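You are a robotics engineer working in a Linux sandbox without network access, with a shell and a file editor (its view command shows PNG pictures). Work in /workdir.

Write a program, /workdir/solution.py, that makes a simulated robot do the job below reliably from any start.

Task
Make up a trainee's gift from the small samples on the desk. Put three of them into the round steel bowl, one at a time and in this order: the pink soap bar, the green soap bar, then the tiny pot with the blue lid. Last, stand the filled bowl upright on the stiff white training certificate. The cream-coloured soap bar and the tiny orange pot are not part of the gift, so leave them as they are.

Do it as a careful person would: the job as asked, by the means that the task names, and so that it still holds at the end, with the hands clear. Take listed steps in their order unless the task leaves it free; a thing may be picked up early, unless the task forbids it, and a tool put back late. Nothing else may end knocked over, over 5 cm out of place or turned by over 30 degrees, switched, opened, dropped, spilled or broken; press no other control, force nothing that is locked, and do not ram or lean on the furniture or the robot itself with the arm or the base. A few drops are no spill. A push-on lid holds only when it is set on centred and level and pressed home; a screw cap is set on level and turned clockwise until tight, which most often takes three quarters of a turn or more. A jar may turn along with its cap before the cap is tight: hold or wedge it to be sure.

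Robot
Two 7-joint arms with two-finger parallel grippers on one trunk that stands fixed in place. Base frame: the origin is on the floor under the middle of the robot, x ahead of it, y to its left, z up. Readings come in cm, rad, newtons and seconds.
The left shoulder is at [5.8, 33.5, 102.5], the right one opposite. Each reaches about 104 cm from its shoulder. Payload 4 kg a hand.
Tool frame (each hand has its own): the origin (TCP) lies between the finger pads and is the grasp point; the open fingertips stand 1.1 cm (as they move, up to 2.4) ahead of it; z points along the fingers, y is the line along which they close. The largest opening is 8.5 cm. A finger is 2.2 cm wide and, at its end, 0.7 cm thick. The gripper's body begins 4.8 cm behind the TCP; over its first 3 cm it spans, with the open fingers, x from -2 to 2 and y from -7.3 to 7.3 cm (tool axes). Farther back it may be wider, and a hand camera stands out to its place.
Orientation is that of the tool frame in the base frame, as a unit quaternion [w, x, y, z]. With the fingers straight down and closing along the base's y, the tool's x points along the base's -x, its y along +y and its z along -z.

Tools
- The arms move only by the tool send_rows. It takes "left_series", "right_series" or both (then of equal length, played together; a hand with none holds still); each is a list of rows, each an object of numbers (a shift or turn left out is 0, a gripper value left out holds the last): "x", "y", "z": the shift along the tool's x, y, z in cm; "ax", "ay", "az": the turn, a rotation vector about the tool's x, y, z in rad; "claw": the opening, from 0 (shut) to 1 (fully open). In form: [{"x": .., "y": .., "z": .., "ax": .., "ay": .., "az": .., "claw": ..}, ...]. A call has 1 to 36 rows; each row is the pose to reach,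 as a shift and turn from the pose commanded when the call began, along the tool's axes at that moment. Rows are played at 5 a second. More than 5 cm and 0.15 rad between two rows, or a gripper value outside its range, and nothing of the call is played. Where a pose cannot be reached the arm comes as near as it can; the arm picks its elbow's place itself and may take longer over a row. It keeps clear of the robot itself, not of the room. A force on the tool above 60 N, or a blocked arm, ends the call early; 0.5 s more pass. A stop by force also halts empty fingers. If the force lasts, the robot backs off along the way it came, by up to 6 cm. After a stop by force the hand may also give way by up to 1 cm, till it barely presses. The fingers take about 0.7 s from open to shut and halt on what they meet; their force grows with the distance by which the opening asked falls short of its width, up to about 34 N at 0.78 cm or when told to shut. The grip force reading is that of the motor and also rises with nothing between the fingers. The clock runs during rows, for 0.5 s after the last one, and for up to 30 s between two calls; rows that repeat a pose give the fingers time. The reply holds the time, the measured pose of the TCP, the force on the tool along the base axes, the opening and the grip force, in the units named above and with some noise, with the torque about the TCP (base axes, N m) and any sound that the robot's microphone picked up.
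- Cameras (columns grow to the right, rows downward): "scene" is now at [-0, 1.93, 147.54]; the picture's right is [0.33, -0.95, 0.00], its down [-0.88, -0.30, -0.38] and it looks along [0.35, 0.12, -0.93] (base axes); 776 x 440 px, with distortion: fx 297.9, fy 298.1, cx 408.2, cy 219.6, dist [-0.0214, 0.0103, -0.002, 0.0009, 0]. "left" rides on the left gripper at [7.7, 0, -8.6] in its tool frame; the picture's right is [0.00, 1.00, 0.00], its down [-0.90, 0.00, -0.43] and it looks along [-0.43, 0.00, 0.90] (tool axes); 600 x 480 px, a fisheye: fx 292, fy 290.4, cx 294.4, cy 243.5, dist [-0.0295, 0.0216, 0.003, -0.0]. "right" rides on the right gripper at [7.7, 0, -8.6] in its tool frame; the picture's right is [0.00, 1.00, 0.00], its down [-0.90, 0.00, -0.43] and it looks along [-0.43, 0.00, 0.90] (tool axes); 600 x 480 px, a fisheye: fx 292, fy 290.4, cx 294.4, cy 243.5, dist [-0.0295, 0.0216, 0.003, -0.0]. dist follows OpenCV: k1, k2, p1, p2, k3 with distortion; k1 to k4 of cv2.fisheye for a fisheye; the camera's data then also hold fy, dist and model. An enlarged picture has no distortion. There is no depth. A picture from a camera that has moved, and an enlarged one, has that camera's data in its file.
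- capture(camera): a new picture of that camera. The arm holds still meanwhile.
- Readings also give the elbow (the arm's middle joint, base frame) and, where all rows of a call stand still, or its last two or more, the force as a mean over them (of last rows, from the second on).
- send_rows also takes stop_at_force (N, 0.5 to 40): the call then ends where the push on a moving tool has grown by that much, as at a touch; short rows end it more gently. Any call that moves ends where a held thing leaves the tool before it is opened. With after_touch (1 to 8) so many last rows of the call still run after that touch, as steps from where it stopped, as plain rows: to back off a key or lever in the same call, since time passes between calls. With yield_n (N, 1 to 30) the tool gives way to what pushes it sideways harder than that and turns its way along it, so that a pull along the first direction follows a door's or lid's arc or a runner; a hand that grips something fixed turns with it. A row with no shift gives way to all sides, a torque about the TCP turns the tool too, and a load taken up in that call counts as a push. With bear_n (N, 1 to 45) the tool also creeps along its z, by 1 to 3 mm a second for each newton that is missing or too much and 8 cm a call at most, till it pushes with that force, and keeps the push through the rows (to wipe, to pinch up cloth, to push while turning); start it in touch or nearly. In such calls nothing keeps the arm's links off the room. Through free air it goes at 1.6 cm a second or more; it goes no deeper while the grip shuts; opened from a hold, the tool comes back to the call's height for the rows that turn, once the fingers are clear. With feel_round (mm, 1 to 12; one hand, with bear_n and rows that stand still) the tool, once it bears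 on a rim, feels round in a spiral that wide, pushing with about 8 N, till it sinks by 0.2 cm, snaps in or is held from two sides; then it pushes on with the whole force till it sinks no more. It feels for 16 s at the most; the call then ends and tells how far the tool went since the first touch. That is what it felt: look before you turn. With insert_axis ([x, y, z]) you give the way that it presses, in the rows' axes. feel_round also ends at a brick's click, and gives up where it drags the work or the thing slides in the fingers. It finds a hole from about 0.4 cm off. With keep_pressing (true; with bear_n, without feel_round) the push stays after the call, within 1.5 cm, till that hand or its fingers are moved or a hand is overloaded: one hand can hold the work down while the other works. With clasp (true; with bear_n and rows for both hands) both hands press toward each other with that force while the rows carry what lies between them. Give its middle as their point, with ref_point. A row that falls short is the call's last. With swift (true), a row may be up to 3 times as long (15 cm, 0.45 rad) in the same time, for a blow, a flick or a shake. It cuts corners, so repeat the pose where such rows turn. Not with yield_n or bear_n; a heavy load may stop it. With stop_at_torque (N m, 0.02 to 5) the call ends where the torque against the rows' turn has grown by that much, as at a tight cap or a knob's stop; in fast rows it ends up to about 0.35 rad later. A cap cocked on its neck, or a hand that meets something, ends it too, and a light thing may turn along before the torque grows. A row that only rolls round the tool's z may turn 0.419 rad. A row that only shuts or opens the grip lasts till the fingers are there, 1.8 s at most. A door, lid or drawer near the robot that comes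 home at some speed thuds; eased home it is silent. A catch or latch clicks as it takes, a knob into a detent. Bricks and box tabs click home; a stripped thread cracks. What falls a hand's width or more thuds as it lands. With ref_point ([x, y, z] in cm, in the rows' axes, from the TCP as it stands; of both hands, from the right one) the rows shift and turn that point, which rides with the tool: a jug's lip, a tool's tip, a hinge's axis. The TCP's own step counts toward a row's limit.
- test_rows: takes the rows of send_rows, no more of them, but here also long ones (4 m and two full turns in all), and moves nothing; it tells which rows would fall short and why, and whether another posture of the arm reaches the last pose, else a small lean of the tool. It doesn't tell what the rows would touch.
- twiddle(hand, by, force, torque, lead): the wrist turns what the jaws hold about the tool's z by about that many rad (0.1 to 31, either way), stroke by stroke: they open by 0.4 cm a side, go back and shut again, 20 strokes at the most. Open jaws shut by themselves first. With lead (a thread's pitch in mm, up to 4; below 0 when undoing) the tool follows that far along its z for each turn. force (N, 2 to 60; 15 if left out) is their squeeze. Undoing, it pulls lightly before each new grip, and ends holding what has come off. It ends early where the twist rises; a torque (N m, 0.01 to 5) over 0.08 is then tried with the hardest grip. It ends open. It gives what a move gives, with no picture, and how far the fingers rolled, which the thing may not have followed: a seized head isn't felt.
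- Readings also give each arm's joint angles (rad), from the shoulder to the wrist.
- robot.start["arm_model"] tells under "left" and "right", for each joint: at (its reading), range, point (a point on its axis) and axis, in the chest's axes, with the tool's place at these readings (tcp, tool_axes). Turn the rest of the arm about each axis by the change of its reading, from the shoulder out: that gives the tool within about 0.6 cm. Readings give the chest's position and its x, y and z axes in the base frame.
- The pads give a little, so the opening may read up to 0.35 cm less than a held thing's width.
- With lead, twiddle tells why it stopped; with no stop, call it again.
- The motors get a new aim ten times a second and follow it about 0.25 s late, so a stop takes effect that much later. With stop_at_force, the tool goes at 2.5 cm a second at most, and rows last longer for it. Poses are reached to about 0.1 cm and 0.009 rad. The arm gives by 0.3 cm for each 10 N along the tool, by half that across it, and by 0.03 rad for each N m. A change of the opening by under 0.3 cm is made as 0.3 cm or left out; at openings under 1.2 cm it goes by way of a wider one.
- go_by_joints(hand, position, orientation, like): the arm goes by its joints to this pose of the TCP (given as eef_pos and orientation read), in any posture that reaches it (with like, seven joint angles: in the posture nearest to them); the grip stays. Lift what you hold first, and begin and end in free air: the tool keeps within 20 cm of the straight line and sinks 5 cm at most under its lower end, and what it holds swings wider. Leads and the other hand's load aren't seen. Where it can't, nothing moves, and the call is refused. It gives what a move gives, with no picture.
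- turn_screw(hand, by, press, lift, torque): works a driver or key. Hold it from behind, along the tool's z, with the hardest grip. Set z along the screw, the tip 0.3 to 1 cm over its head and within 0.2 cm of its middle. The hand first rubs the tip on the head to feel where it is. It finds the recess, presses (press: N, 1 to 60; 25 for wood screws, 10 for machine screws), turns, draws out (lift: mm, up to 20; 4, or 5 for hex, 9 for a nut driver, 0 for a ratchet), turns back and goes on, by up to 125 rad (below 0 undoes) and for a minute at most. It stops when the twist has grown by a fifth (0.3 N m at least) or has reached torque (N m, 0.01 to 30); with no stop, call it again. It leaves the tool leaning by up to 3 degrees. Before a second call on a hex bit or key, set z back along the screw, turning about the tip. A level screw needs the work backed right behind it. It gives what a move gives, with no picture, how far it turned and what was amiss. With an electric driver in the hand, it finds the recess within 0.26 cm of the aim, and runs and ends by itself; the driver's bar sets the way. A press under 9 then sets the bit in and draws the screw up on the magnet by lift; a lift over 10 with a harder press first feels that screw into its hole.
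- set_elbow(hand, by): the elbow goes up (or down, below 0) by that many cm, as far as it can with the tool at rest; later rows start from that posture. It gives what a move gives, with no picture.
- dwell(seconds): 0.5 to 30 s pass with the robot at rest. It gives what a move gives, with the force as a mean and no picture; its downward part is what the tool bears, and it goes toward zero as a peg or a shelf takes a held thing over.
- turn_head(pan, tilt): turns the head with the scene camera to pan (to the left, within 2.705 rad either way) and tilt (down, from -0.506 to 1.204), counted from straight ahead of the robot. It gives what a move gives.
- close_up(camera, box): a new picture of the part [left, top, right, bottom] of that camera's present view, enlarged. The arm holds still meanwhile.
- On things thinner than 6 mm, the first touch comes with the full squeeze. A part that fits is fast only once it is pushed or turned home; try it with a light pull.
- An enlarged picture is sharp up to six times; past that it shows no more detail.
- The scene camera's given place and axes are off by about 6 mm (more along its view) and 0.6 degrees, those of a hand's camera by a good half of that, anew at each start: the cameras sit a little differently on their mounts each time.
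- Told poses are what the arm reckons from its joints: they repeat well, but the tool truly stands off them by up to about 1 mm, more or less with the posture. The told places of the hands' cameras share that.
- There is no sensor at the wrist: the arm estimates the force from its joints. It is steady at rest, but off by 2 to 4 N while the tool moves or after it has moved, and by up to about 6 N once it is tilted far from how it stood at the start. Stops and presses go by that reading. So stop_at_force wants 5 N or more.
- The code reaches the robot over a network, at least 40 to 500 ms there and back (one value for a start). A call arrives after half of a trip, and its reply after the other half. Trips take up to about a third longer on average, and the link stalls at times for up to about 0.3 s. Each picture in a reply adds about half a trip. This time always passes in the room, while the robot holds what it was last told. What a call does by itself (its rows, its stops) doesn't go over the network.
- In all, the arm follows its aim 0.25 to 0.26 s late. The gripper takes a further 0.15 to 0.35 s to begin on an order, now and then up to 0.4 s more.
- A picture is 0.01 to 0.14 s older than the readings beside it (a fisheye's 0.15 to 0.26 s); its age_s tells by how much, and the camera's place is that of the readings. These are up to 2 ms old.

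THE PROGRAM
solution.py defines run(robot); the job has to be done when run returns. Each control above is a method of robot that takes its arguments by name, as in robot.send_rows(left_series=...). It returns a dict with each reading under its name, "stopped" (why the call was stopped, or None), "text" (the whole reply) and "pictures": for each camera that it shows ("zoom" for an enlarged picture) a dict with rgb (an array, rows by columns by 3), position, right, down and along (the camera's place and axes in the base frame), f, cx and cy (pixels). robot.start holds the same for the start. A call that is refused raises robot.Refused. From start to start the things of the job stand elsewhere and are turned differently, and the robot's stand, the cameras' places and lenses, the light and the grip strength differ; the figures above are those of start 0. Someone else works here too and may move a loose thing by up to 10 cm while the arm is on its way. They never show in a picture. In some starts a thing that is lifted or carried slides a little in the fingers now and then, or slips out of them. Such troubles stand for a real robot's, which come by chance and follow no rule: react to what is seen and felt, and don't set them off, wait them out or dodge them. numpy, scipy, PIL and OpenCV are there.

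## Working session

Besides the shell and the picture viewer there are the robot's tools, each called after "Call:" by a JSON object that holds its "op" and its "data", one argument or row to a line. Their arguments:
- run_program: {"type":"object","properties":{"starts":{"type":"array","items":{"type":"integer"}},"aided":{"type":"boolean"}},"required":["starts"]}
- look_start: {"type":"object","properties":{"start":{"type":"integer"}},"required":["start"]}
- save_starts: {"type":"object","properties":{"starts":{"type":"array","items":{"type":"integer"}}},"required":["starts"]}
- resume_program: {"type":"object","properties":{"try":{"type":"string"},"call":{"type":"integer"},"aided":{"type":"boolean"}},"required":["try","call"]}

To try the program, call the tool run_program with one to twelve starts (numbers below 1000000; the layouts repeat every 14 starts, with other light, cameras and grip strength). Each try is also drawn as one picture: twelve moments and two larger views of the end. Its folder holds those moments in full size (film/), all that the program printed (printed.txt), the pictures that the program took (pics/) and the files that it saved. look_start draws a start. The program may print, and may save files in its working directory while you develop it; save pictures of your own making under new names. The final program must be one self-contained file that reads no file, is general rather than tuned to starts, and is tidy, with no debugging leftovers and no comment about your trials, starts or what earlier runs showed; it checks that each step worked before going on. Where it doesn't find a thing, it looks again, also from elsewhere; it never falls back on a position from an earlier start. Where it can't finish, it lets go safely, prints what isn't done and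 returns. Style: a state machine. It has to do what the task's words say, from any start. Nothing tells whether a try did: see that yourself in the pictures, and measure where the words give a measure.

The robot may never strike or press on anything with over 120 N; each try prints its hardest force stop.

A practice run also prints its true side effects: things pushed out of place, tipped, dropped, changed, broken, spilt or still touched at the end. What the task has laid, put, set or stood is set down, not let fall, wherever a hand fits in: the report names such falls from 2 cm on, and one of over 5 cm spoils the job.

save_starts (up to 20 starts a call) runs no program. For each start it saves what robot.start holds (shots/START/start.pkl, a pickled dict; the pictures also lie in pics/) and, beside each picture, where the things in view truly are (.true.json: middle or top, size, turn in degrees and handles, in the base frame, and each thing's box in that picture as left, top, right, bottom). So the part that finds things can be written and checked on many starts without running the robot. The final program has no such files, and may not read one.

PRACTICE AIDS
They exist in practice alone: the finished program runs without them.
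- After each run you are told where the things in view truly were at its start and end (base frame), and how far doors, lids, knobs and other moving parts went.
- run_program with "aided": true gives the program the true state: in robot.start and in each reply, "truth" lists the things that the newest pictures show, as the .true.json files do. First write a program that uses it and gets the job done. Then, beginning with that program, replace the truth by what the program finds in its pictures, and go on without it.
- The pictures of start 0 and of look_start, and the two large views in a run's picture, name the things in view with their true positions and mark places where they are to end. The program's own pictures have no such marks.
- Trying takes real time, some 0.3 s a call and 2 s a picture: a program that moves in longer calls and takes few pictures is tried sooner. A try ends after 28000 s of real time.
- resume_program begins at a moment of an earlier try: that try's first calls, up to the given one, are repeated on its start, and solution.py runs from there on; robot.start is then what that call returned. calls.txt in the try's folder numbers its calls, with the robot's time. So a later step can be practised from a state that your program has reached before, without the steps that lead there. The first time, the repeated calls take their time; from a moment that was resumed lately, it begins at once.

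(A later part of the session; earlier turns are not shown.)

```bash
cd /workdir/dev; ls -la; wc -l p*.py; cat mk.sh; cat p0_head.py
```

```text
total 10152
drwxr-xr-x 3 agent agent    4096 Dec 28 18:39 .
drwxr-xr-x 8 agent agent    4096 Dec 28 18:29 ..
-rw-r--r-- 1 agent agent    7157 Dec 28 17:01 aided_job.py
-rw-r--r-- 1 agent agent    2598 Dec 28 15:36 base.py
-rw-r--r-- 1 agent agent    2349 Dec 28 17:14 c1.py
-rw-r--r-- 1 agent agent     909 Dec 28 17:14 c2.py
-rw-r--r-- 1 agent agent    1267 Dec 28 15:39 cam.py
-rw-r--r-- 1 agent agent  435027 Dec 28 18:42 cands.pkl
-rw-r--r-- 1 agent agent 6966852 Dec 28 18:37 cols.pkl
-rw-r--r-- 1 agent agent     278 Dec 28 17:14 data.py
-rw-r--r-- 1 agent agent    2132 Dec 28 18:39 e1.py
-rw-r--r-- 1 agent agent    1132 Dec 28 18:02 e10.py
-rw-r--r-- 1 agent agent     627 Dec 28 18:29 e11.py
-rw-r--r-- 1 agent agent     446 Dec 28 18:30 e12.py
-rw-r--r-- 1 agent agent    1753 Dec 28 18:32 e13.py
-rw-r--r-- 1 agent agent     882 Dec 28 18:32 e14.py
-rw-r--r-- 1 agent agent     576 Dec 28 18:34 e15.py
-rw-r--r-- 1 agent agent    2612 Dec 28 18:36 e16.py
-rw-r--r-- 1 agent agent    1362 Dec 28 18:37 e17.py
-rw-r--r-- 1 agent agent     737 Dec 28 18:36 e18.py
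-rw-r--r-- 1 agent agent    2331 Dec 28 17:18 e2.py
-rw-r--r-- 1 agent agent    2288 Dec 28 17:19 e3.py
-rw-r--r-- 1 agent agent     943 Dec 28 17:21 e4.py
-rw-r--r-- 1 agent agent     912 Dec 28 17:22 e5.py
-rw-r--r-- 1 agent agent    1044 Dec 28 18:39 e6.py
-rw-r--r-- 1 agent agent     797 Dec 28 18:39 e7.py
-rw-r--r-- 1 agent agent     544 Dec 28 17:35 e8.py
-rw-r--r-- 1 agent agent     843 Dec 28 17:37 e9.py
-rw-r--r-- 1 agent agent   49035 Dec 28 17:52 last_full.py
-rwxr-xr-x 1 agent agent     193 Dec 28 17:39 mk.sh
-rw-r--r-- 1 agent agent     430 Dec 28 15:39 mont.py
-rw-r--r-- 1 agent agent    2073 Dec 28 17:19 mounts.json
-rw-r--r-- 1 agent agent    6181 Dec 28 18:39 p0_head.py
-rw-r--r-- 1 agent agent   17080 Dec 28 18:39 p1_see.py
-rw-r--r-- 1 agent agent   14549 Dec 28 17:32 p1_see_v1.py
-rw-r--r-- 1 agent agent    8024 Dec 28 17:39 p2_plan.py
-rw-r--r-- 1 agent agent    3181 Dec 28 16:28 p3_arm.py
-rw-r--r-- 1 agent agent   15292 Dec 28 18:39 p4_job.py
-rw-r--r-- 1 agent agent    2366 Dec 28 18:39 p5_dev.py
-rw-r--r-- 1 agent agent    2827 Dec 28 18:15 p6_drop.py
-rw-r--r-- 1 agent agent     939 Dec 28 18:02 rep.py
-rw-r--r-- 1 agent agent 2714571 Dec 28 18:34 soap.pkl
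-rw-r--r-- 1 agent agent     424 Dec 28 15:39 t1.py
-rw-r--r-- 1 agent agent     753 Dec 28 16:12 t2.py
-rw-r--r-- 1 agent agent    1677 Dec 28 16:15 t3.py
drwxr-xr-x 2 agent agent    4096 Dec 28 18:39 v2
  173 p0_head.py
  325 p1_see.py
  276 p1_see_v1.py
  152 p2_plan.py
   76 p3_arm.py
  334 p4_job.py
   44 p5_dev.py
   49 p6_drop.py
 1429 total
#!/bin/sh
cd /workdir/dev; cat p0_head.py p1_see.py p2_plan.py p3_arm.py p4_job.py "$@" > ../solution.py; python3 -c "import ast;ast.parse(open('../solution.py').read())"; wc -l ../solution.py
"""Make up the trainee's gift: three samples into the bowl, the bowl onto the certificate.

The left arm does the work and finds everything with its hand camera.
Lengths are in cm, angles in rad, and places in the base frame.
"""
from collections import Counter, defaultdict
from dataclasses import dataclass, field, replace
from itertools import product

import cv2
import numpy as np
from scipy.optimize import least_squares
from scipy.spatial.transform import Rotation

DESK_Z = 75.0
BAR_SIZE = (7.6, 5.2, 2.4)
POT_SIZE = (3.9, 3.9, 2.8)
CARD_SIZE = (25.0, 17.0, 0.5)
BOWL_SIZE = (18.0, 18.0, 7.5)
BOWL_INSIDE_RADIUS = 8.45
BOWL_WALL_RADIUS = 8.7
BOWL_FLOOR = 0.85

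PINK, GREEN, CREAM = "pink soap bar", "green soap bar", "cream soap bar"
BLUE, ORANGE = "pot with the blue lid", "orange pot"
BOWL, CARD = "steel bowl", "training certificate"
GIFT = (PINK, GREEN, BLUE)
BARS = (PINK, GREEN, CREAM)
SAMPLES = (*BARS, BLUE, ORANGE)

SHOULDER = np.array([5.8, 33.5, 102.5])
WRIST_TO_TCP = 31.0
WRIST_REACH = (27.0, 71.5)
YAW_RANGE = 2.3
FULL_OPENING = 8.5
CAMERA_PLACE = np.array([7.7, 0.0, -8.6])
MOUNT_ERROR = np.array([0.3, 0.3, 0.5, 0.005, 0.005, 0.005])
UP = np.array([0.0, 0.0, 1.0])
FINGERS_DOWN = np.diag([1.0, -1.0, -1.0])


# ---------------------------------------------------------------- geometry

def wrap(angle, period=2 * np.pi):
    return (angle + period / 2) % period - period / 2


def turn_z(yaw):
    return Rotation.from_rotvec(np.multiply.outer(yaw, UP)).as_matrix()


def tool_axes(attitude):
    """Axes of a downward tool for (yaw, tilt of the closing line, lean about that line)."""
    return Rotation.from_euler("ZXY", attitude).as_matrix() @ FINGERS_DOWN


def bearing(place):
    """Direction in which the arm reaches out to a place."""
    offset = np.asarray(place)[..., :2] - SHOULDER[:2]
    return np.arctan2(offset[..., 1], offset[..., 0])


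def reachable(place, attitude):
    wrist = place - WRIST_TO_TCP * tool_axes(attitude)[..., 2]
    stretch = np.linalg.norm(wrist - SHOULDER, axis=-1)
    twist = np.abs(np.asarray(attitude)[..., 0] - bearing(wrist))
    return (stretch > WRIST_REACH[0]) & (stretch < WRIST_REACH[1]) & (twist < YAW_RANGE)


def prism_distance(beside, above):
    """Signed distance from a prism, given those from its side and from its top."""
    outside = np.hypot(np.maximum(beside, 0), np.maximum(above, 0))
    return outside + np.minimum(np.maximum(beside, above), 0)


@dataclass(frozen=True)
class Thing:
    """An upright prism with rounded vertical edges; foot is the middle of its underside."""
    name: str
    size: tuple
    rounding: float
    look: "Look"
    foot: np.ndarray = field(default_factory=lambda: DESK_Z * UP)
    yaw: float = 0.0

    @property
    def top(self):
        return self.foot[2] + self.size[2]

    @property
    def crown(self):
        return self.foot + self.size[2] * UP

    @property
    def bearing_level(self):
        return self.foot[2] + BOWL_FLOOR if self.name == BOWL else self.top

    @property
    def is_round(self):
        return 2 * self.rounding >= self.size[0]

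    def gap(self, points):
        """Signed distance of points from the footprint, seen from above."""
        local = np.abs((points[..., :2] - self.foot[:2]) @ turn_z(self.yaw)[:2, :2])
        local -= np.array(self.size[:2]) / 2 - self.rounding
        return prism_distance(local[..., 0], local[..., 1]) - self.rounding

    def distance(self, points):
        return prism_distance(self.gap(points), points[..., 2] - self.top)

    def outline(self, height=0.0, count=32):
        """Points evenly spread round the thing at a height above its foot."""
        angle = np.linspace(0, 2 * np.pi, 64, endpoint=False) + np.pi / 64
        rays = np.c_[np.cos(angle), np.sin(angle)]
        ring = np.sign(rays) * (np.array(self.size[:2]) / 2 - self.rounding) + self.rounding * rays
        ring = resample(ring, count)
        return np.c_[ring, np.full(count, height)] @ turn_z(self.yaw).T + self.foot


@dataclass(frozen=True)
class Wall:
    """The bowl as an obstacle for what is inside it."""
    bowl: Thing

    def distance(self, points):
        inward = BOWL_INSIDE_RADIUS - np.linalg.norm(points[..., :2] - self.bowl.foot[:2], axis=-1)
        return prism_distance(inward, points[..., 2] - self.bowl.top)


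def apart(thing, other):
    return np.linalg.norm(thing.foot - other.foot)


def resample(polygon, count):
    """Points evenly spread along a closed polygon."""
    closed = np.vstack([polygon, polygon[:1]])
    run = np.r_[0, np.cumsum(np.linalg.norm(np.diff(closed, axis=0), axis=1))]
    stops = np.linspace(0, run[-1], count, endpoint=False)
    return np.column_stack([np.interp(stops, run, column) for column in closed.T])


def fingertip_lead(opening):
    """How far the fingertips stand ahead of the TCP; they swing forward as they shut."""
    return np.sqrt(5.75 ** 2 - (opening / 2 - 0.57) ** 2) - 3.3


def hand_parts(opening):
    """Corners of the two fingers, the palm and the camera, in the tool frame."""
    def mirrored(corners):
        return np.array([(side * x, y, z) for x, y, z in corners for side in (-1, 1)])

    # (half width, out from the pad, back from the tip)
    profile = [(1.1, 0.0, 0.0), (1.1, 0.7, 0.0), (0.8, 1.3, 0.7), (1.1, 0.0, 2.0), (1.0, 1.9, 2.0),
               (1.2, 2.5, 3.3), (1.4, 3.1, 4.6), (1.4, 3.2, 5.6), (1.4, 3.4, 6.6), (1.4, 3.7, 8.0)]
    finger = mirrored((x, min(opening / 2 + out, 7.4), fingertip_lead(opening) - back) for x, out, back in profile)
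    palm = mirrored((x, y, z) for x, z in ((2.0, -4.8), (3.8, -7.5)) for y in (-2.0, 2.0))
    camera = [(x, y, z) for x, z in ((-5.5, -8.0), (5.5, -8.0), (6.3, -7.7), (9.3, -7.0), (10.3, -9.5))
              for y in (-2.0, 2.0)]
    return finger, finger * [1, -1, 1], palm, np.array(camera)


def hand_points(opening):
    return np.vstack(hand_parts(opening))


def clearance(points, obstacles):
    """Least distance between each set of points (last two axes) and the obstacles."""
    least = np.full(points.shape[:-2], np.inf)
    for obstacle in obstacles:
        least = np.minimum(least, obstacle.distance(points).min(axis=-1))
    return least
```

```bash
cd /workdir/dev; cat p1_see.py
```

```text
# ---------------------------------------------------------------- seeing

# Colours are logarithmic and relative to white paper. Pallor runs from green over cream to pink.
LIGHT, WARMTH, TINT, PALLOR = range(4)
COLOUR_AXES = np.array([[0.33, 0.34, 0.33], [0.5, 0.5, -1.0], [0.75, -1.25, 0.5], [0.84, -1.16, 0.32]], np.float32)
CLIPPED_LEVEL = 251
WORK_AREA = ((12.0, 92.0), (-36.0, 68.0))
CELL = 0.4
EDGE_INSET = 0.08


@dataclass(frozen=True)
class Look:
    """How a thing shows in a picture."""
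    band: tuple                 # heights over its foot between which its outline is taken
    step: tuple                 # the step in light, warmth or tint that counts as an edge
    bounds: dict                # channel: the range of its own colour
    least_seen: float = 0.65    # share of its outline that has to show

    def matches(self, colours):
        return np.all([(low < colours[..., channel]) & (colours[..., channel] < high)
                       for channel, (low, high) in self.bounds.items()], axis=0)


def bar(name, pallor, size=BAR_SIZE):
    bounds = {LIGHT: (-0.55, 0.3), WARMTH: (0.01 if name == CREAM else -0.1, 0.3), PALLOR: pallor}
    return Thing(name, size, 0.7, Look((0.3, size[2] - 0.3), (0.15, 0.06, 0.025), bounds))


PINK_PALLOR, GREEN_PALLOR = (0.028, 0.17), (-0.17, -0.028)
GREY = {LIGHT: (-1.4, 0.3), WARMTH: (-0.3, 0.2), TINT: (-0.06, 0.06)}
WHITE = {LIGHT: (-0.8, 0.3), WARMTH: (-0.3, 0.09), TINT: (-0.04, 0.04)}
BLUISH = {LIGHT: (-2.0, 0.1), WARMTH: (-1.3, -0.06), TINT: (-0.05, 0.4)}
REDDISH = {LIGHT: (-0.9, 0.0), WARMTH: (0.12, 1.0), TINT: (0.05, 0.3)}
MODELS = {thing.name: thing for thing in (
    Thing(BOWL, BOWL_SIZE, 9.0, Look((7.5, 7.5), (0.08, 0.06, 0.2), GREY, 0.58)),
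    bar(PINK, PINK_PALLOR),
    bar(GREEN, GREEN_PALLOR),
    Thing(BLUE, POT_SIZE, 1.95, Look((1.8, 2.8), (0.5, 0.08, 0.1), BLUISH)),
    bar(CREAM, (GREEN_PALLOR[1], PINK_PALLOR[0])),
    Thing(ORANGE, POT_SIZE, 1.95, Look((1.8, 2.8), (0.5, 0.15, 0.05), REDDISH)),
    Thing(CARD, CARD_SIZE, 0.1, Look((0.5, 0.5), (0.05, 0.04, 0.2), WHITE, 0.33)),
)}
# After a fall, a bar may also stand on its edge, and the pot may lie on its side or on its lid.
TOPPLED = {
    PINK: [bar(PINK, PINK_PALLOR, (7.6, 2.4, 5.2))],
    GREEN: [bar(GREEN, GREEN_PALLOR, (7.6, 2.4, 5.2))],
    BLUE: [Thing(BLUE, (3.9, 2.8, 3.9), 0.3, Look((1.95, 1.95), (0.06, 0.05, 0.2), BLUISH)),
           Thing(BLUE, POT_SIZE, 1.95, Look((0.0, 2.8), (0.06, 0.05, 0.2), WHITE))],
}


def log_levels(picture):
    """A picture's logarithmic red, green and blue, and where it is too bright to show its colour."""
    rgb = cv2.GaussianBlur(picture["rgb"].astype(np.float32), (0, 0), 0.8)
    return np.log(rgb + 12), cv2.dilate(rgb.max(axis=2), np.ones((3, 3))) > CLIPPED_LEVEL


def colour_cast(picture):
    """The colour of the palest parts of a picture that are not clipped."""
    levels, clipped = log_levels(picture)
    levels = levels[~clipped]
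    paleness = levels.min(axis=1)
    white = np.median(levels[paleness >= np.percentile(paleness, 97)], axis=0)
    return white - white.min()


class View:
    """A picture of the hand camera; `mount` corrects its told place and axes, `cast` its colours."""

    def __init__(self, picture, mount, cast):
        self.lens = picture
        told = np.column_stack([picture["right"], picture["down"], picture["along"]])
        self.position = picture["position"] + told @ mount[:3]
        self.axes = told @ Rotation.from_rotvec(mount[3:]).as_matrix()
        levels, clipped = log_levels(picture)
        white = np.float32(np.percentile(levels.min(axis=2), 90) + cast)
        self.colours = (levels - white) @ COLOUR_AXES.T
        self.blurred = cv2.GaussianBlur(self.colours, (0, 0), 1.5)
        self.clipped = clipped.astype(np.uint8)
        self.clear = np.zeros_like(self.clipped)
        cv2.circle(self.clear, (round(picture["cx"]), round(picture["cy"])), round(1.06 * picture["f"]), 1, -1)
        self.clear[[0, -1]] = self.clear[:, [0, -1]] = 0
        self.bowl = None

    def pixels(self, points):
        x, y, z = np.moveaxis((points - self.position) @ self.axes, -1, 0)
        aside = np.hypot(x, y) + 1e-9
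        angle = np.arctan2(aside, z)
        scale = angle * np.polyval([*self.lens["dist"][::-1], 1], angle ** 2) / aside
        return np.stack([self.lens["f"] * x * scale + self.lens["cx"],
                         self.lens["fy"] * y * scale + self.lens["cy"]], axis=-1).astype(np.float32)

    def cast(self, points, level):
        """Where the camera's rays through the points meet a level."""
        rays = points - self.position
        return self.position + rays * (level - self.position[2]) / rays[..., 2:]

    def hide(self, points, margin):
        """Leave out the part of the picture that a convex body covers, and some pixels more."""
        hull = cv2.convexHull(self.pixels(points).clip(-2000, 2000).astype(np.int32))
        cv2.fillConvexPoly(self.clear, hull, 0)
        cv2.polylines(self.clear, [hull], True, 0, 2 * margin)

    def behind_bowl(self, points):
        low, high = ((ends - self.bowl.foot) @ [1, 1j, 0] for ends in (points, self.cast(points, self.bowl.top)))
        nearest = low + (high - low) * np.clip((low / (low - high + 1e-9)).real, 0, 1)
        within = np.maximum(np.abs(low), np.abs(high)) < BOWL_WALL_RADIUS
        within &= points[..., 2] > DESK_Z + 1.0
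        return (np.abs(nearest) < BOWL_WALL_RADIUS + 0.5) & ~within

    def sample(self, points, blurred=False):
        """Colours at a 2-d array of points, and which of them are in clear view."""
        pixels = self.pixels(points)
        colours = cv2.remap(self.blurred if blurred else self.colours, pixels, None, cv2.INTER_LINEAR)
        clear = cv2.remap(self.clear, pixels, None, cv2.INTER_NEAREST) > 0
        return colours, clear if self.bowl is None else clear & ~self.behind_bowl(points)

    def is_clipped(self, points):
        return cv2.remap(self.clipped, self.pixels(points), None, cv2.INTER_NEAREST) > 0

    def silhouette(self, thing, count=96):
        """The thing's outline as the camera sees it, cast on the level of its top, with normals."""
        rings = np.vstack([thing.outline(height, 200) for height in thing.look.band])
        ring = resample(cv2.convexHull(self.cast(rings, thing.top)[:, :2].astype(np.float32))[:, 0], count)
        normals = np.cross(np.c_[np.roll(ring, -1, axis=0) - np.roll(ring, 1, axis=0), np.zeros(count)], UP)
        normals /= np.linalg.norm(normals, axis=1, keepdims=True)
        return np.c_[ring, np.full(count, thing.top)] - EDGE_INSET * normals, normals


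@dataclass(frozen=True)
class Sighting:
    thing: Thing
    in_view: float      # share of its outline that is in clear view
    support: float      # share of that which shows as an edge
    sharpness: float    # the mean strength of the edge there
    contrast: float     # share of that beyond which lies another colour
    colour: np.ndarray  # plain white if all of it is clipped


def edge_strength(view, look, ring, normals, offsets):
    """How clear an edge lies at each offset along each normal, from 0 to 1; NaN where hidden."""
    spread = 1.6 * np.linalg.norm(ring - view.position, axis=1)[:, None] / view.lens["f"]
    along = np.cross(normals, UP)[:, None]
    step, clear = 0, True
    for side, slide in product((-1, 1), (-1, 0, 1)):
        points = ring[:, None] + (offsets + side * spread)[..., None] * normals[:, None]
        colours, seen = view.sample(points + 1.5 * slide * spread[..., None] * along)
        step, clear = step + side * colours[..., :PALLOR] / 3, clear & seen
    step = np.linalg.norm(step / look.step, axis=-1)
    return np.where(clear, step / (step + 1), np.nan)


def fit_outline(view, thing, reach=1.2, free_height=False):
    """Shift and turn a thing, by up to about `reach`, until its outline lies on the picture's edges."""
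    strides = np.arange(-4, 5)
    trials = np.array(list(product(strides, strides, [0] if thing.is_round else strides,
                                   strides[2:-2] if free_height else [0])))
    trials = trials[np.argsort(np.abs(trials).sum(axis=1), kind="stable")]
    for stride in np.geomspace(reach / 4, 0.025, 4):
        ring, normals = view.silhouette(thing)
        spokes = ring - thing.crown
        radius = np.linalg.norm(spokes, axis=1).mean()
        effects = np.c_[normals[:, :2], np.cross(spokes, normals)[:, 2] / radius,
                        (spokes * normals).sum(axis=1) / radius]
        strength = edge_strength(view, thing.look, ring, normals, np.arange(-28, 29) * stride / 2)
        strength = cv2.blur(np.nan_to_num(strength, nan=0.25), (3 if stride > 0.1 else 1, 1))
        columns = np.rint(2 * trials @ effects.T).astype(int).clip(-28, 28) + 28
        x, y, turn, growth = trials[strength[np.arange(len(ring)), columns].sum(axis=1).argmax()] * stride
        crown = view.position + (thing.crown + [x, y, 0] - view.position) / (1 + growth / radius)
        thing = replace(thing, foot=crown - thing.size[2] * UP, yaw=thing.yaw + turn / radius)
    return thing


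def sight(view, thing, reach=1.2, free_height=False):
    """Fit a thing to the picture near its given pose, and tell how well the picture bears it out."""
    thing = fit_outline(view, thing, reach, free_height)
    ring, normals = view.silhouette(thing)
    strength = edge_strength(view, thing.look, ring, normals, np.array([-0.12, 0, 0.12])).max(axis=1)
    visible = np.isfinite(strength)
    middle = ring.mean(axis=0)
    inside = middle + np.sqrt(np.linspace(0, 1, 30))[:, None, None] * (ring - 0.3 * normals - middle)
    colours, clear = view.sample(inside)
    colours = colours[clear & ~view.is_clipped(inside)]
    colour = colours.mean(axis=0) if len(colours) > 100 else np.zeros(4)
    outside = (ring + 1.2 * normals)[None]
    around = view.sample(outside, blurred=True)[0][0] * ~view.is_clipped(outside).T
    difference = np.linalg.norm((colour - around)[:, WARMTH:PALLOR] / thing.look.step[WARMTH:], axis=1)
    support, contrast = ((part & visible).sum() / max(visible.sum(), 1) for part in (strength > 0.42, difference > 0.8))
    return Sighting(thing, visible.mean(), support, strength[visible].sum() / max(visible.sum(), 1), contrast, colour)


def printed_share(view, thing):
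    """The share of a thing's top that bears fine print."""
    x, y = 0.4 * np.array(thing.size[:2])
    face = np.moveaxis(np.mgrid[-x:x:100j, -y:y:68j, 0:1], 0, -1)[:, :, 0]
    colours, clear = view.sample(face @ turn_z(thing.yaw).T + thing.crown)
    kernel = np.ones((11, 11), np.uint8)
    dark = cv2.morphologyEx(cv2.GaussianBlur(colours[..., LIGHT], (0, 0), 0.7), cv2.MORPH_BLACKHAT, kernel)
    return ((dark > 0.06) & (cv2.erode(clear.astype(np.uint8), kernel) > 0)).mean()


def rough_places(view, shape, count=5):
    """Places in the work area where edges run as the thing's outline does, around its colour."""
    look = shape.look
    (x0, x1), (y0, y1) = WORK_AREA
    grid = np.moveaxis(np.mgrid[x0:x1:CELL, y0:y1:CELL, 0:1], 0, -1)[:, :, 0] + shape.foot
    raised = grid + np.mean(look.band) * UP
    colours, clear = view.sample(raised, blurred=True)
    steps = [1.5 * np.gradient(colours[..., :PALLOR] / np.float32(look.step), axis=axis) for axis in (0, 1)]
    doubled = ((steps[0] + 1j * steps[1]) ** 2).sum(axis=-1)
    doubled *= cv2.erode(clear.astype(np.uint8), np.ones((3, 3))) / (np.abs(doubled) + 0.5)
    layers = [cv2.GaussianBlur(part.astype(np.float32), (0, 0), 0.8) for part in (doubled.real, doubled.imag)]
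    half = int(np.hypot(*shape.size[:2]) / 2 / CELL) + 2
    yaws = np.linspace(0, np.pi, 1 if shape.is_round else max(int(2 * shape.size[0]), 12), endpoint=False)
    scores = []
    for yaw in yaws:
        ring = replace(shape, yaw=yaw).outline(0, 240) @ [1, 1j, 0]
        along = np.roll(ring, -1) - np.roll(ring, 1)
        pattern = np.zeros((2 * half + 1, 2 * half + 1), complex)
        cells = tuple(np.rint(part / CELL).astype(int) + half for part in (ring.real, ring.imag))
        np.add.at(pattern, cells, -(along / np.abs(along)) ** 2 / len(ring))
        scores.append(sum(cv2.filter2D(layer, -1, part, borderType=cv2.BORDER_CONSTANT)
                          for layer, part in zip(layers, (pattern.real, pattern.imag))))
    core = (int(0.8 * shape.size[1] / CELL) | 1,) * 2
    coloured = cv2.blur(np.float32((look.matches(colours) | view.is_clipped(raised)) & clear), core)
    score = np.max(scores, axis=0) * (coloured >= 0.25 * cv2.blur(np.float32(clear), core))
    for _ in range(count):
        cell = np.unravel_index(score.argmax(), score.shape)
        if score[cell] < 0.12:
            return
        yield replace(shape, foot=grid[cell], yaw=yaws[np.argmax([layer[cell] for layer in scores])])
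        score[np.linalg.norm(grid - grid[cell], axis=-1) < 0.6 * shape.size[1]] = 0


def resting_poses(view, rough, others):
    """The thing slid along the camera's ray onto each surface that could bear it there."""
    height = np.mean(rough.look.band) * UP
    bearers = [other for other in others.values()
               if rough.name in SAMPLES or (rough.name, other.name) == (BOWL, CARD)]
    for bearer in (None, *bearers):
        level = DESK_Z if bearer is None else bearer.bearing_level
        foot = view.cast(rough.foot + height, level + height[2]) - height
        covers = [other for other in bearers if other.name in (BOWL, CARD) and other.gap(foot) < 0]
        if (bearer is None or bearer.gap(foot) < 0) and all(cover.bearing_level <= level for cover in covers):
            yield replace(rough, foot=foot)


def is_whole(view, sighting):
    """Whether enough of a thing shows, and steeply enough, to tell its place."""
    thing = sighting.thing
    slope = np.linalg.norm((thing.crown - view.position)[:2]) / (view.position[2] - thing.top)
    return sighting.in_view * sighting.support > thing.look.least_seen and slope < 1.15


def is_telling(view, sighting, known):
    """Whether a sighting can only be of the thing that was looked for."""
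    thing = sighting.thing
    if not thing.look.matches(sighting.colour):
        return False
    if thing.name in SAMPLES:
        return sighting.support > (0.8 if sighting.contrast > 0.65 else 0.95)
    if sighting.support < 0.88:
        return False
    if thing.name == BOWL or (BOWL in known and known[BOWL].gap(thing.foot) < 3):
        return True
    return printed_share(view, thing) > 0.004


def is_another_bar(sighting):
    name = sighting.thing.name
    return name in BARS and any(MODELS[other].look.matches(sighting.colour) for other in BARS if other != name)


def locate(view, shapes, known):
    """Where the picture shows a thing in one of its shapes, or None.

    It is tried where it was last seen, then anywhere.
    """
    name, sightings = shapes[0].name, []
    again = sight(view, known[name]) if name in known else None
    if again is not None and again.support > 0.75 and not is_another_bar(again):
        if again.support > 0.93 and again.in_view > 0.4:
            return again.thing if is_whole(view, again) else None
        sightings.append(again)
    others = {other: thing for other, thing in known.items() if other != name}
    for shape in shapes:
        for rough in rough_places(view, shape):
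            trials = [sight(view, thing) for thing in resting_poses(view, rough, others)]
            sightings += [sighting for sighting in trials if is_telling(view, sighting, known)]
    sightings = [sighting for sighting in sightings if is_whole(view, sighting)]
    return max(sightings, key=lambda sighting: sighting.sharpness).thing if sightings else None


def measure_sag(view, bowl):
    """How far below its expected place a lifted bowl hangs."""
    fits = [sight(view, replace(bowl, foot=bowl.foot - drop * UP), free_height=True) for drop in (0.7, 2.0, 3.3)]
    return bowl.foot[2] - max(fits, key=lambda sighting: sighting.support).thing.foot[2]


def fit_mount(views, things):
    """The correction of the camera's place and axes that makes the views agree on the things."""
    tracks = defaultdict(list)
    for view, thing in product(views, things):
        sighting = sight(view, thing, free_height=True)
        if sighting.support > 0.9 and is_whole(view, sighting):
            ray = (sighting.thing.crown - view.position) @ view.axes
            tracks[thing.name].append((view, ray, thing.top))

    def scatter(track, mount):
        spots = []
        for view, ray, level in track:
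            origin = view.position + view.axes @ mount[:3]
            ray = view.axes @ Rotation.from_rotvec(mount[3:]).apply(ray)
            spots.append((origin + ray * (level - origin[2]) / ray[2])[:2])
        return (spots - np.mean(spots, axis=0)).ravel()

    unmoved = [track for track in tracks.values() if np.abs(scatter(track, np.zeros(6))).max() < 1.3]

    def misfit(mount):
        return np.concatenate([scatter(track, mount) / 0.06 for track in unmoved] + [mount / MOUNT_ERROR])

    return least_squares(misfit, np.zeros(6), loss="soft_l1", x_scale=MOUNT_ERROR).x
```

```bash
cd /workdir/dev; cat p2_plan.py p3_arm.py
```

```text
# ---------------------------------------------------------------- planning

@dataclass(frozen=True)
class Grip:
    """A tool pose, the opening to have there, and the width that the fingers hold."""
    place: np.ndarray
    attitude: np.ndarray
    opening: float
    width: float


def plan_look(spot, distance, swing):
    """A tool pose from which the camera looks down on a spot, leaning outward if it must, or None."""
    for lean in np.arange(0, -0.8, -0.1):
        attitude = np.array([bearing(spot) + swing, lean * np.sin(swing), lean * np.cos(swing)])
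        place = spot - tool_axes(attitude) @ (CAMERA_PLACE + distance * np.array([-0.1, 0, 1]))
        if reachable(place, attitude):
            return place, attitude
    return None


def plan_pick(thing, obstacles, shunned):
    """The most comfortable grip from above that is in reach and clear of the obstacles."""
    if thing.is_round:
        sides = [(yaw, thing.size[0]) for yaw in np.arange(-np.pi, np.pi, np.pi / 12)]
    else:
        sides = [(thing.yaw + quarter * np.pi / 2, thing.size[1 - quarter % 2]) for quarter in range(4)]
    outward = bearing(thing.foot)
    easy_lean = -0.3 if thing.is_round else 0.0
    best, best_score = None, -np.inf
    for (yaw, width), spare in product(sides, (3.2, 2.0, 1.0)):
        yaw = outward + wrap(yaw - outward)
        opening = min(width + spare, FULL_OPENING)
        attitudes = np.array(list(product([yaw], np.linspace(-0.3, 0.3, 7), np.linspace(-0.6, 0.6, 9))))
        axes = tool_axes(attitudes)
        pad = np.array([0, 0, fingertip_lead(width) - 0.8])
        places = thing.foot + max(thing.size[2] - 1.4, 1.4) * UP - axes @ pad
        hand = places[:, None] + hand_points(opening) @ axes.transpose(0, 2, 1)
        lift = np.maximum(thing.foot[2] + 0.3 - hand[..., 2].min(axis=1), 0)
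        places += lift[:, None] * UP
        room = clearance(hand + lift[:, None, None] * UP, obstacles)
        score = (2 * np.minimum(np.minimum(room, (opening - width) / 2), 1.0) + 0.1 * np.minimum(room, 2.5)
                 + 0.05 * (opening - width) - 0.5 * width - 4 * np.abs(attitudes[:, 1])
                 - np.abs(attitudes[:, 2] - easy_lean) - 0.15 * abs(yaw - outward))
        score -= sum(abs(wrap(yaw - other)) < 0.4 for other in shunned)
        usable = (room > 0) & reachable(places, attitudes) & reachable(places + 10 * UP, attitudes)
        score[~usable] = -np.inf
        pick = np.argmax(score)
        if score[pick] > best_score:
            best, best_score = Grip(places[pick], attitudes[pick], opening, width), score[pick]
    return best


def centred(thing, grip):
    """A sample as the closing fingers push it: midway between them and square to them."""
    if thing.name == BOWL:
        return thing
    across = turn_z(grip.attitude[0])[:, 1]
    middle = grip.place + tool_axes(grip.attitude)[:, 2] * (fingertip_lead(grip.width) - 0.8)
    return replace(thing, foot=thing.foot + across * ((middle - thing.foot) @ across),
                   yaw=thing.yaw + wrap(grip.attitude[0] - thing.yaw, np.pi / 2))


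def room_left(bowl, contents, shape, feet, yaws):
    """Radius of the widest free spot on the bowl's floor, for each place of one more thing."""
    grid = np.mgrid[-7:7.1:0.5, -7:7.1:0.5].reshape(2, -1).T
    free = BOWL_INSIDE_RADIUS - np.linalg.norm(grid, axis=1)
    grid = grid + bowl.foot[:2]
    for other in contents:
        free = np.minimum(free, other.gap(grid))
    grid, free = grid[free > 1.5], free[free > 1.5]
    if not len(grid):
        return np.zeros(len(feet))
    local = (grid - feet[:, None, :2]) @ turn_z(yaws)[:, :2, :2]
    return np.minimum(free, replace(shape, foot=np.zeros(3), yaw=0.0).gap(local)).max(axis=1)


def plan_release(thing, grip, bowl, contents, more_to_come):
    """Where to set the gripped thing down in the bowl: on the floor, else on what lies there.

    The hand is wider than the bowl allows near its wall, so it may tip the thing a little:
    one edge then touches down, and the thing settles flat as the fingers open.
    Returns the tool pose and where the thing comes to lie.
    """
    opening = min(grip.width + 1.0, FULL_OPENING)
    unturn = turn_z(-grip.attitude[0])
    body = np.vstack([thing.outline(0, 20), thing.outline(thing.size[2], 10)])
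    body = (body - grip.place) @ unturn.T @ tool_axes([0, 0, grip.attitude[2]])
    foot = unturn @ (thing.foot - grip.place)
    lying = (thing.outline(0, 20) - thing.foot) @ unturn.T
    spots = np.mgrid[-6.3:6.4:0.3, -6.3:6.4:0.3, 0:1].reshape(3, -1).T
    yaws = bearing(bowl.foot) + np.arange(-12, 13) * np.pi / 18
    origin = bowl.foot * [1, 1, 0]
    tips = [(0, 0), (0.2, 0), (-0.2, 0), (0.38, 0), (-0.38, 0), (0, 0.2), (0, -0.2)]

    for support in [bowl] + sorted(contents, key=lambda other: -other.top):
        level = support.bearing_level
        best, best_score = None, -np.inf
        for tilt, lean in tips:
            axes = tool_axes([0, tilt, grip.attitude[2] + lean])
            tipped = body @ axes.T
            place = -tipped[:20].mean(axis=0) * [1, 1, 0] + (level - tipped[:, 2].min()) * UP
            points = np.vstack([tipped + place, hand_points(opening) @ axes.T + place, lying + level * UP])
            shifted = spots[:, None] + points
            wall = clearance(shifted + origin, [Wall(bowl)])
            shifted, wall, fitting = shifted[wall > 0.2], wall[wall > 0.2], spots[wall > 0.2]
            for yaw in yaws if len(wall) else ():
                turn = turn_z(yaw).T
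                attitude = np.array([yaw, tilt, grip.attitude[2] + lean])
                places, feet = (fitting + place) @ turn + origin, fitting @ turn + origin + level * UP
                others = [other for other in contents if other.top > level + 0.2]
                room = np.minimum(wall, clearance(shifted @ turn + origin, others))
                usable = (room > 0.2) & reachable(places, attitude) & reachable(places + 10 * UP, attitude)
                if support is not bowl:
                    usable &= support.gap(feet) < -min(support.size[:2]) / 4
                if not usable.any():
                    continue
                places, feet, room = places[usable], feet[usable], room[usable]
                heading = thing.yaw - grip.attitude[0] + yaw
                score = (4 * np.minimum(room, 0.6) + 0.1 * np.minimum(room, 1.5)
                         - 0.5 * abs(tilt) - 1.0 * abs(lean) - 0.03 * abs(yaw - grip.attitude[0]))
                if more_to_come:
                    score += room_left(bowl, contents, thing, feet, np.full(len(feet), heading))
                pick = np.argmax(score)
                if score[pick] > best_score:
                    best_score = score[pick]
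                    best = (Grip(places[pick], attitude, opening, grip.width),
                            replace(thing, foot=feet[pick], yaw=heading))
        if best is not None:
            return best
    return None


def plan_rim_grip(bowl, card, obstacles, shunned):
    """A grip on the bowl's wall that is in reach both where it stands and on the card."""
    best, best_score = None, -np.inf
    for heading, hand, lean in product(np.arange(0, 2 * np.pi, np.pi / 12), (-1, 1), (0, -0.25, 0.25)):
        spoke = BOWL_WALL_RADIUS * np.array([np.cos(heading), np.sin(heading), 0])
        spoke += (BOWL_SIZE[2] - 1.0) * UP
        attitude = np.array([wrap(heading + hand * np.pi / 2), 0, lean])
        grip = Grip(bowl.foot + spoke, attitude, 3.6, 0.45)
        if not all(reachable(foot + spoke + rise * UP, attitude)
                   for foot in (bowl.foot, card.crown) for rise in (0, 10)):
            continue
        room = clearance(grip.place + hand_points(grip.opening) @ tool_axes(attitude).T, obstacles)
        score = min(room, 1.5) + np.sin(heading) - 0.3 * abs(attitude[0]) - 2 * abs(lean)
        score -= sum(abs(wrap(attitude[0] - other)) < 0.4 for other in shunned)
        if room > 0.2 and score > best_score:
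            best, best_score = grip, score
    return best


# ---------------------------------------------------------------- the arm

class Trouble(Exception):
    """A step did not work out."""


class Arm:
    """Straight moves of one hand between (place, attitude) poses."""

    def __init__(self, robot, side):
        self.robot, self.side = robot, side
        self.reading = robot.start
        self.attitude = np.zeros(3)
        self.note(robot.start)

    def read(self, name):
        return self.reading[f"{self.side}_{name}"]

    @property
    def place(self):
        return np.array(self.read("eef_pos"))

    @property
    def axes(self):
        return Rotation.from_quat(np.roll(self.read("orientation"), -1)).as_matrix()

    @property
    def width(self):
        return self.read("grip_width")

    def note(self, reading):
        """Take in a reading; the yaw is counted on without wrapping, as the wrist turns."""
        self.reading = reading
        attitude = Rotation.from_matrix(self.axes @ FINGERS_DOWN).as_euler("ZXY")
        attitude[0] = self.attitude[0] + wrap(attitude[0] - self.attitude[0])
        self.attitude = attitude

    def play(self, rows, **options):
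        self.note(self.robot.send_rows(**{f"{self.side}_series": rows}, **options))
        return self.reading["stopped"]

    def move(self, place, attitude=None, opening=None, speed=3.0, touch=None):
        """Go to a pose, at about `speed` cm a row. Returns why the move was stopped, if it was."""
        start = np.r_[self.place, self.attitude]
        way = np.r_[place, self.attitude if attitude is None else attitude] - start
        count = int(np.ceil(max(np.linalg.norm(way[:3]) / speed, np.linalg.norm(way[3:]) / 0.11, 1)))
        shares = np.linspace(0, 1, count + 1)[1:]
        if touch is None:
            shares -= 0.25 * np.sin(2 * np.pi * shares) / (2 * np.pi)
        poses = start + np.outer(np.r_[shares, 1.0], way)
        options = {} if touch is None else {"stop_at_force": touch}
        for part in np.array_split(poses, -(-len(poses) // 24)):
            shifts = (part[:, :3] - self.place) @ self.axes
            turns = Rotation.from_matrix(self.axes.T @ tool_axes(part[:, 3:])).as_rotvec()
            rows = [dict(zip(("x", "y", "z", "ax", "ay", "az"), map(float, row))) for row in np.c_[shifts, turns]]
            if opening is not None:
                rows[0]["claw"] = opening / FULL_OPENING
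            stopped = self.play(rows, **options)
            if stopped:
                return stopped
            if np.linalg.norm(self.place - part[-1, :3]) > 1.0:
                return "the arm fell short"
        return None

    def take_posture(self, place, joints):
        """Go to a place with the fingers straight down, in the posture nearest to the given one."""
        orientation = np.roll(Rotation.from_matrix(FINGERS_DOWN).as_quat(), 1)
        reading = self.robot.go_by_joints(hand=self.side, position=list(map(float, place)),
                                          orientation=orientation.tolist(), like=list(joints))
        self.attitude = np.zeros(3)
        self.note(reading)

    def set_opening(self, opening):
        self.play([{"claw": opening / FULL_OPENING}] * 3)
```

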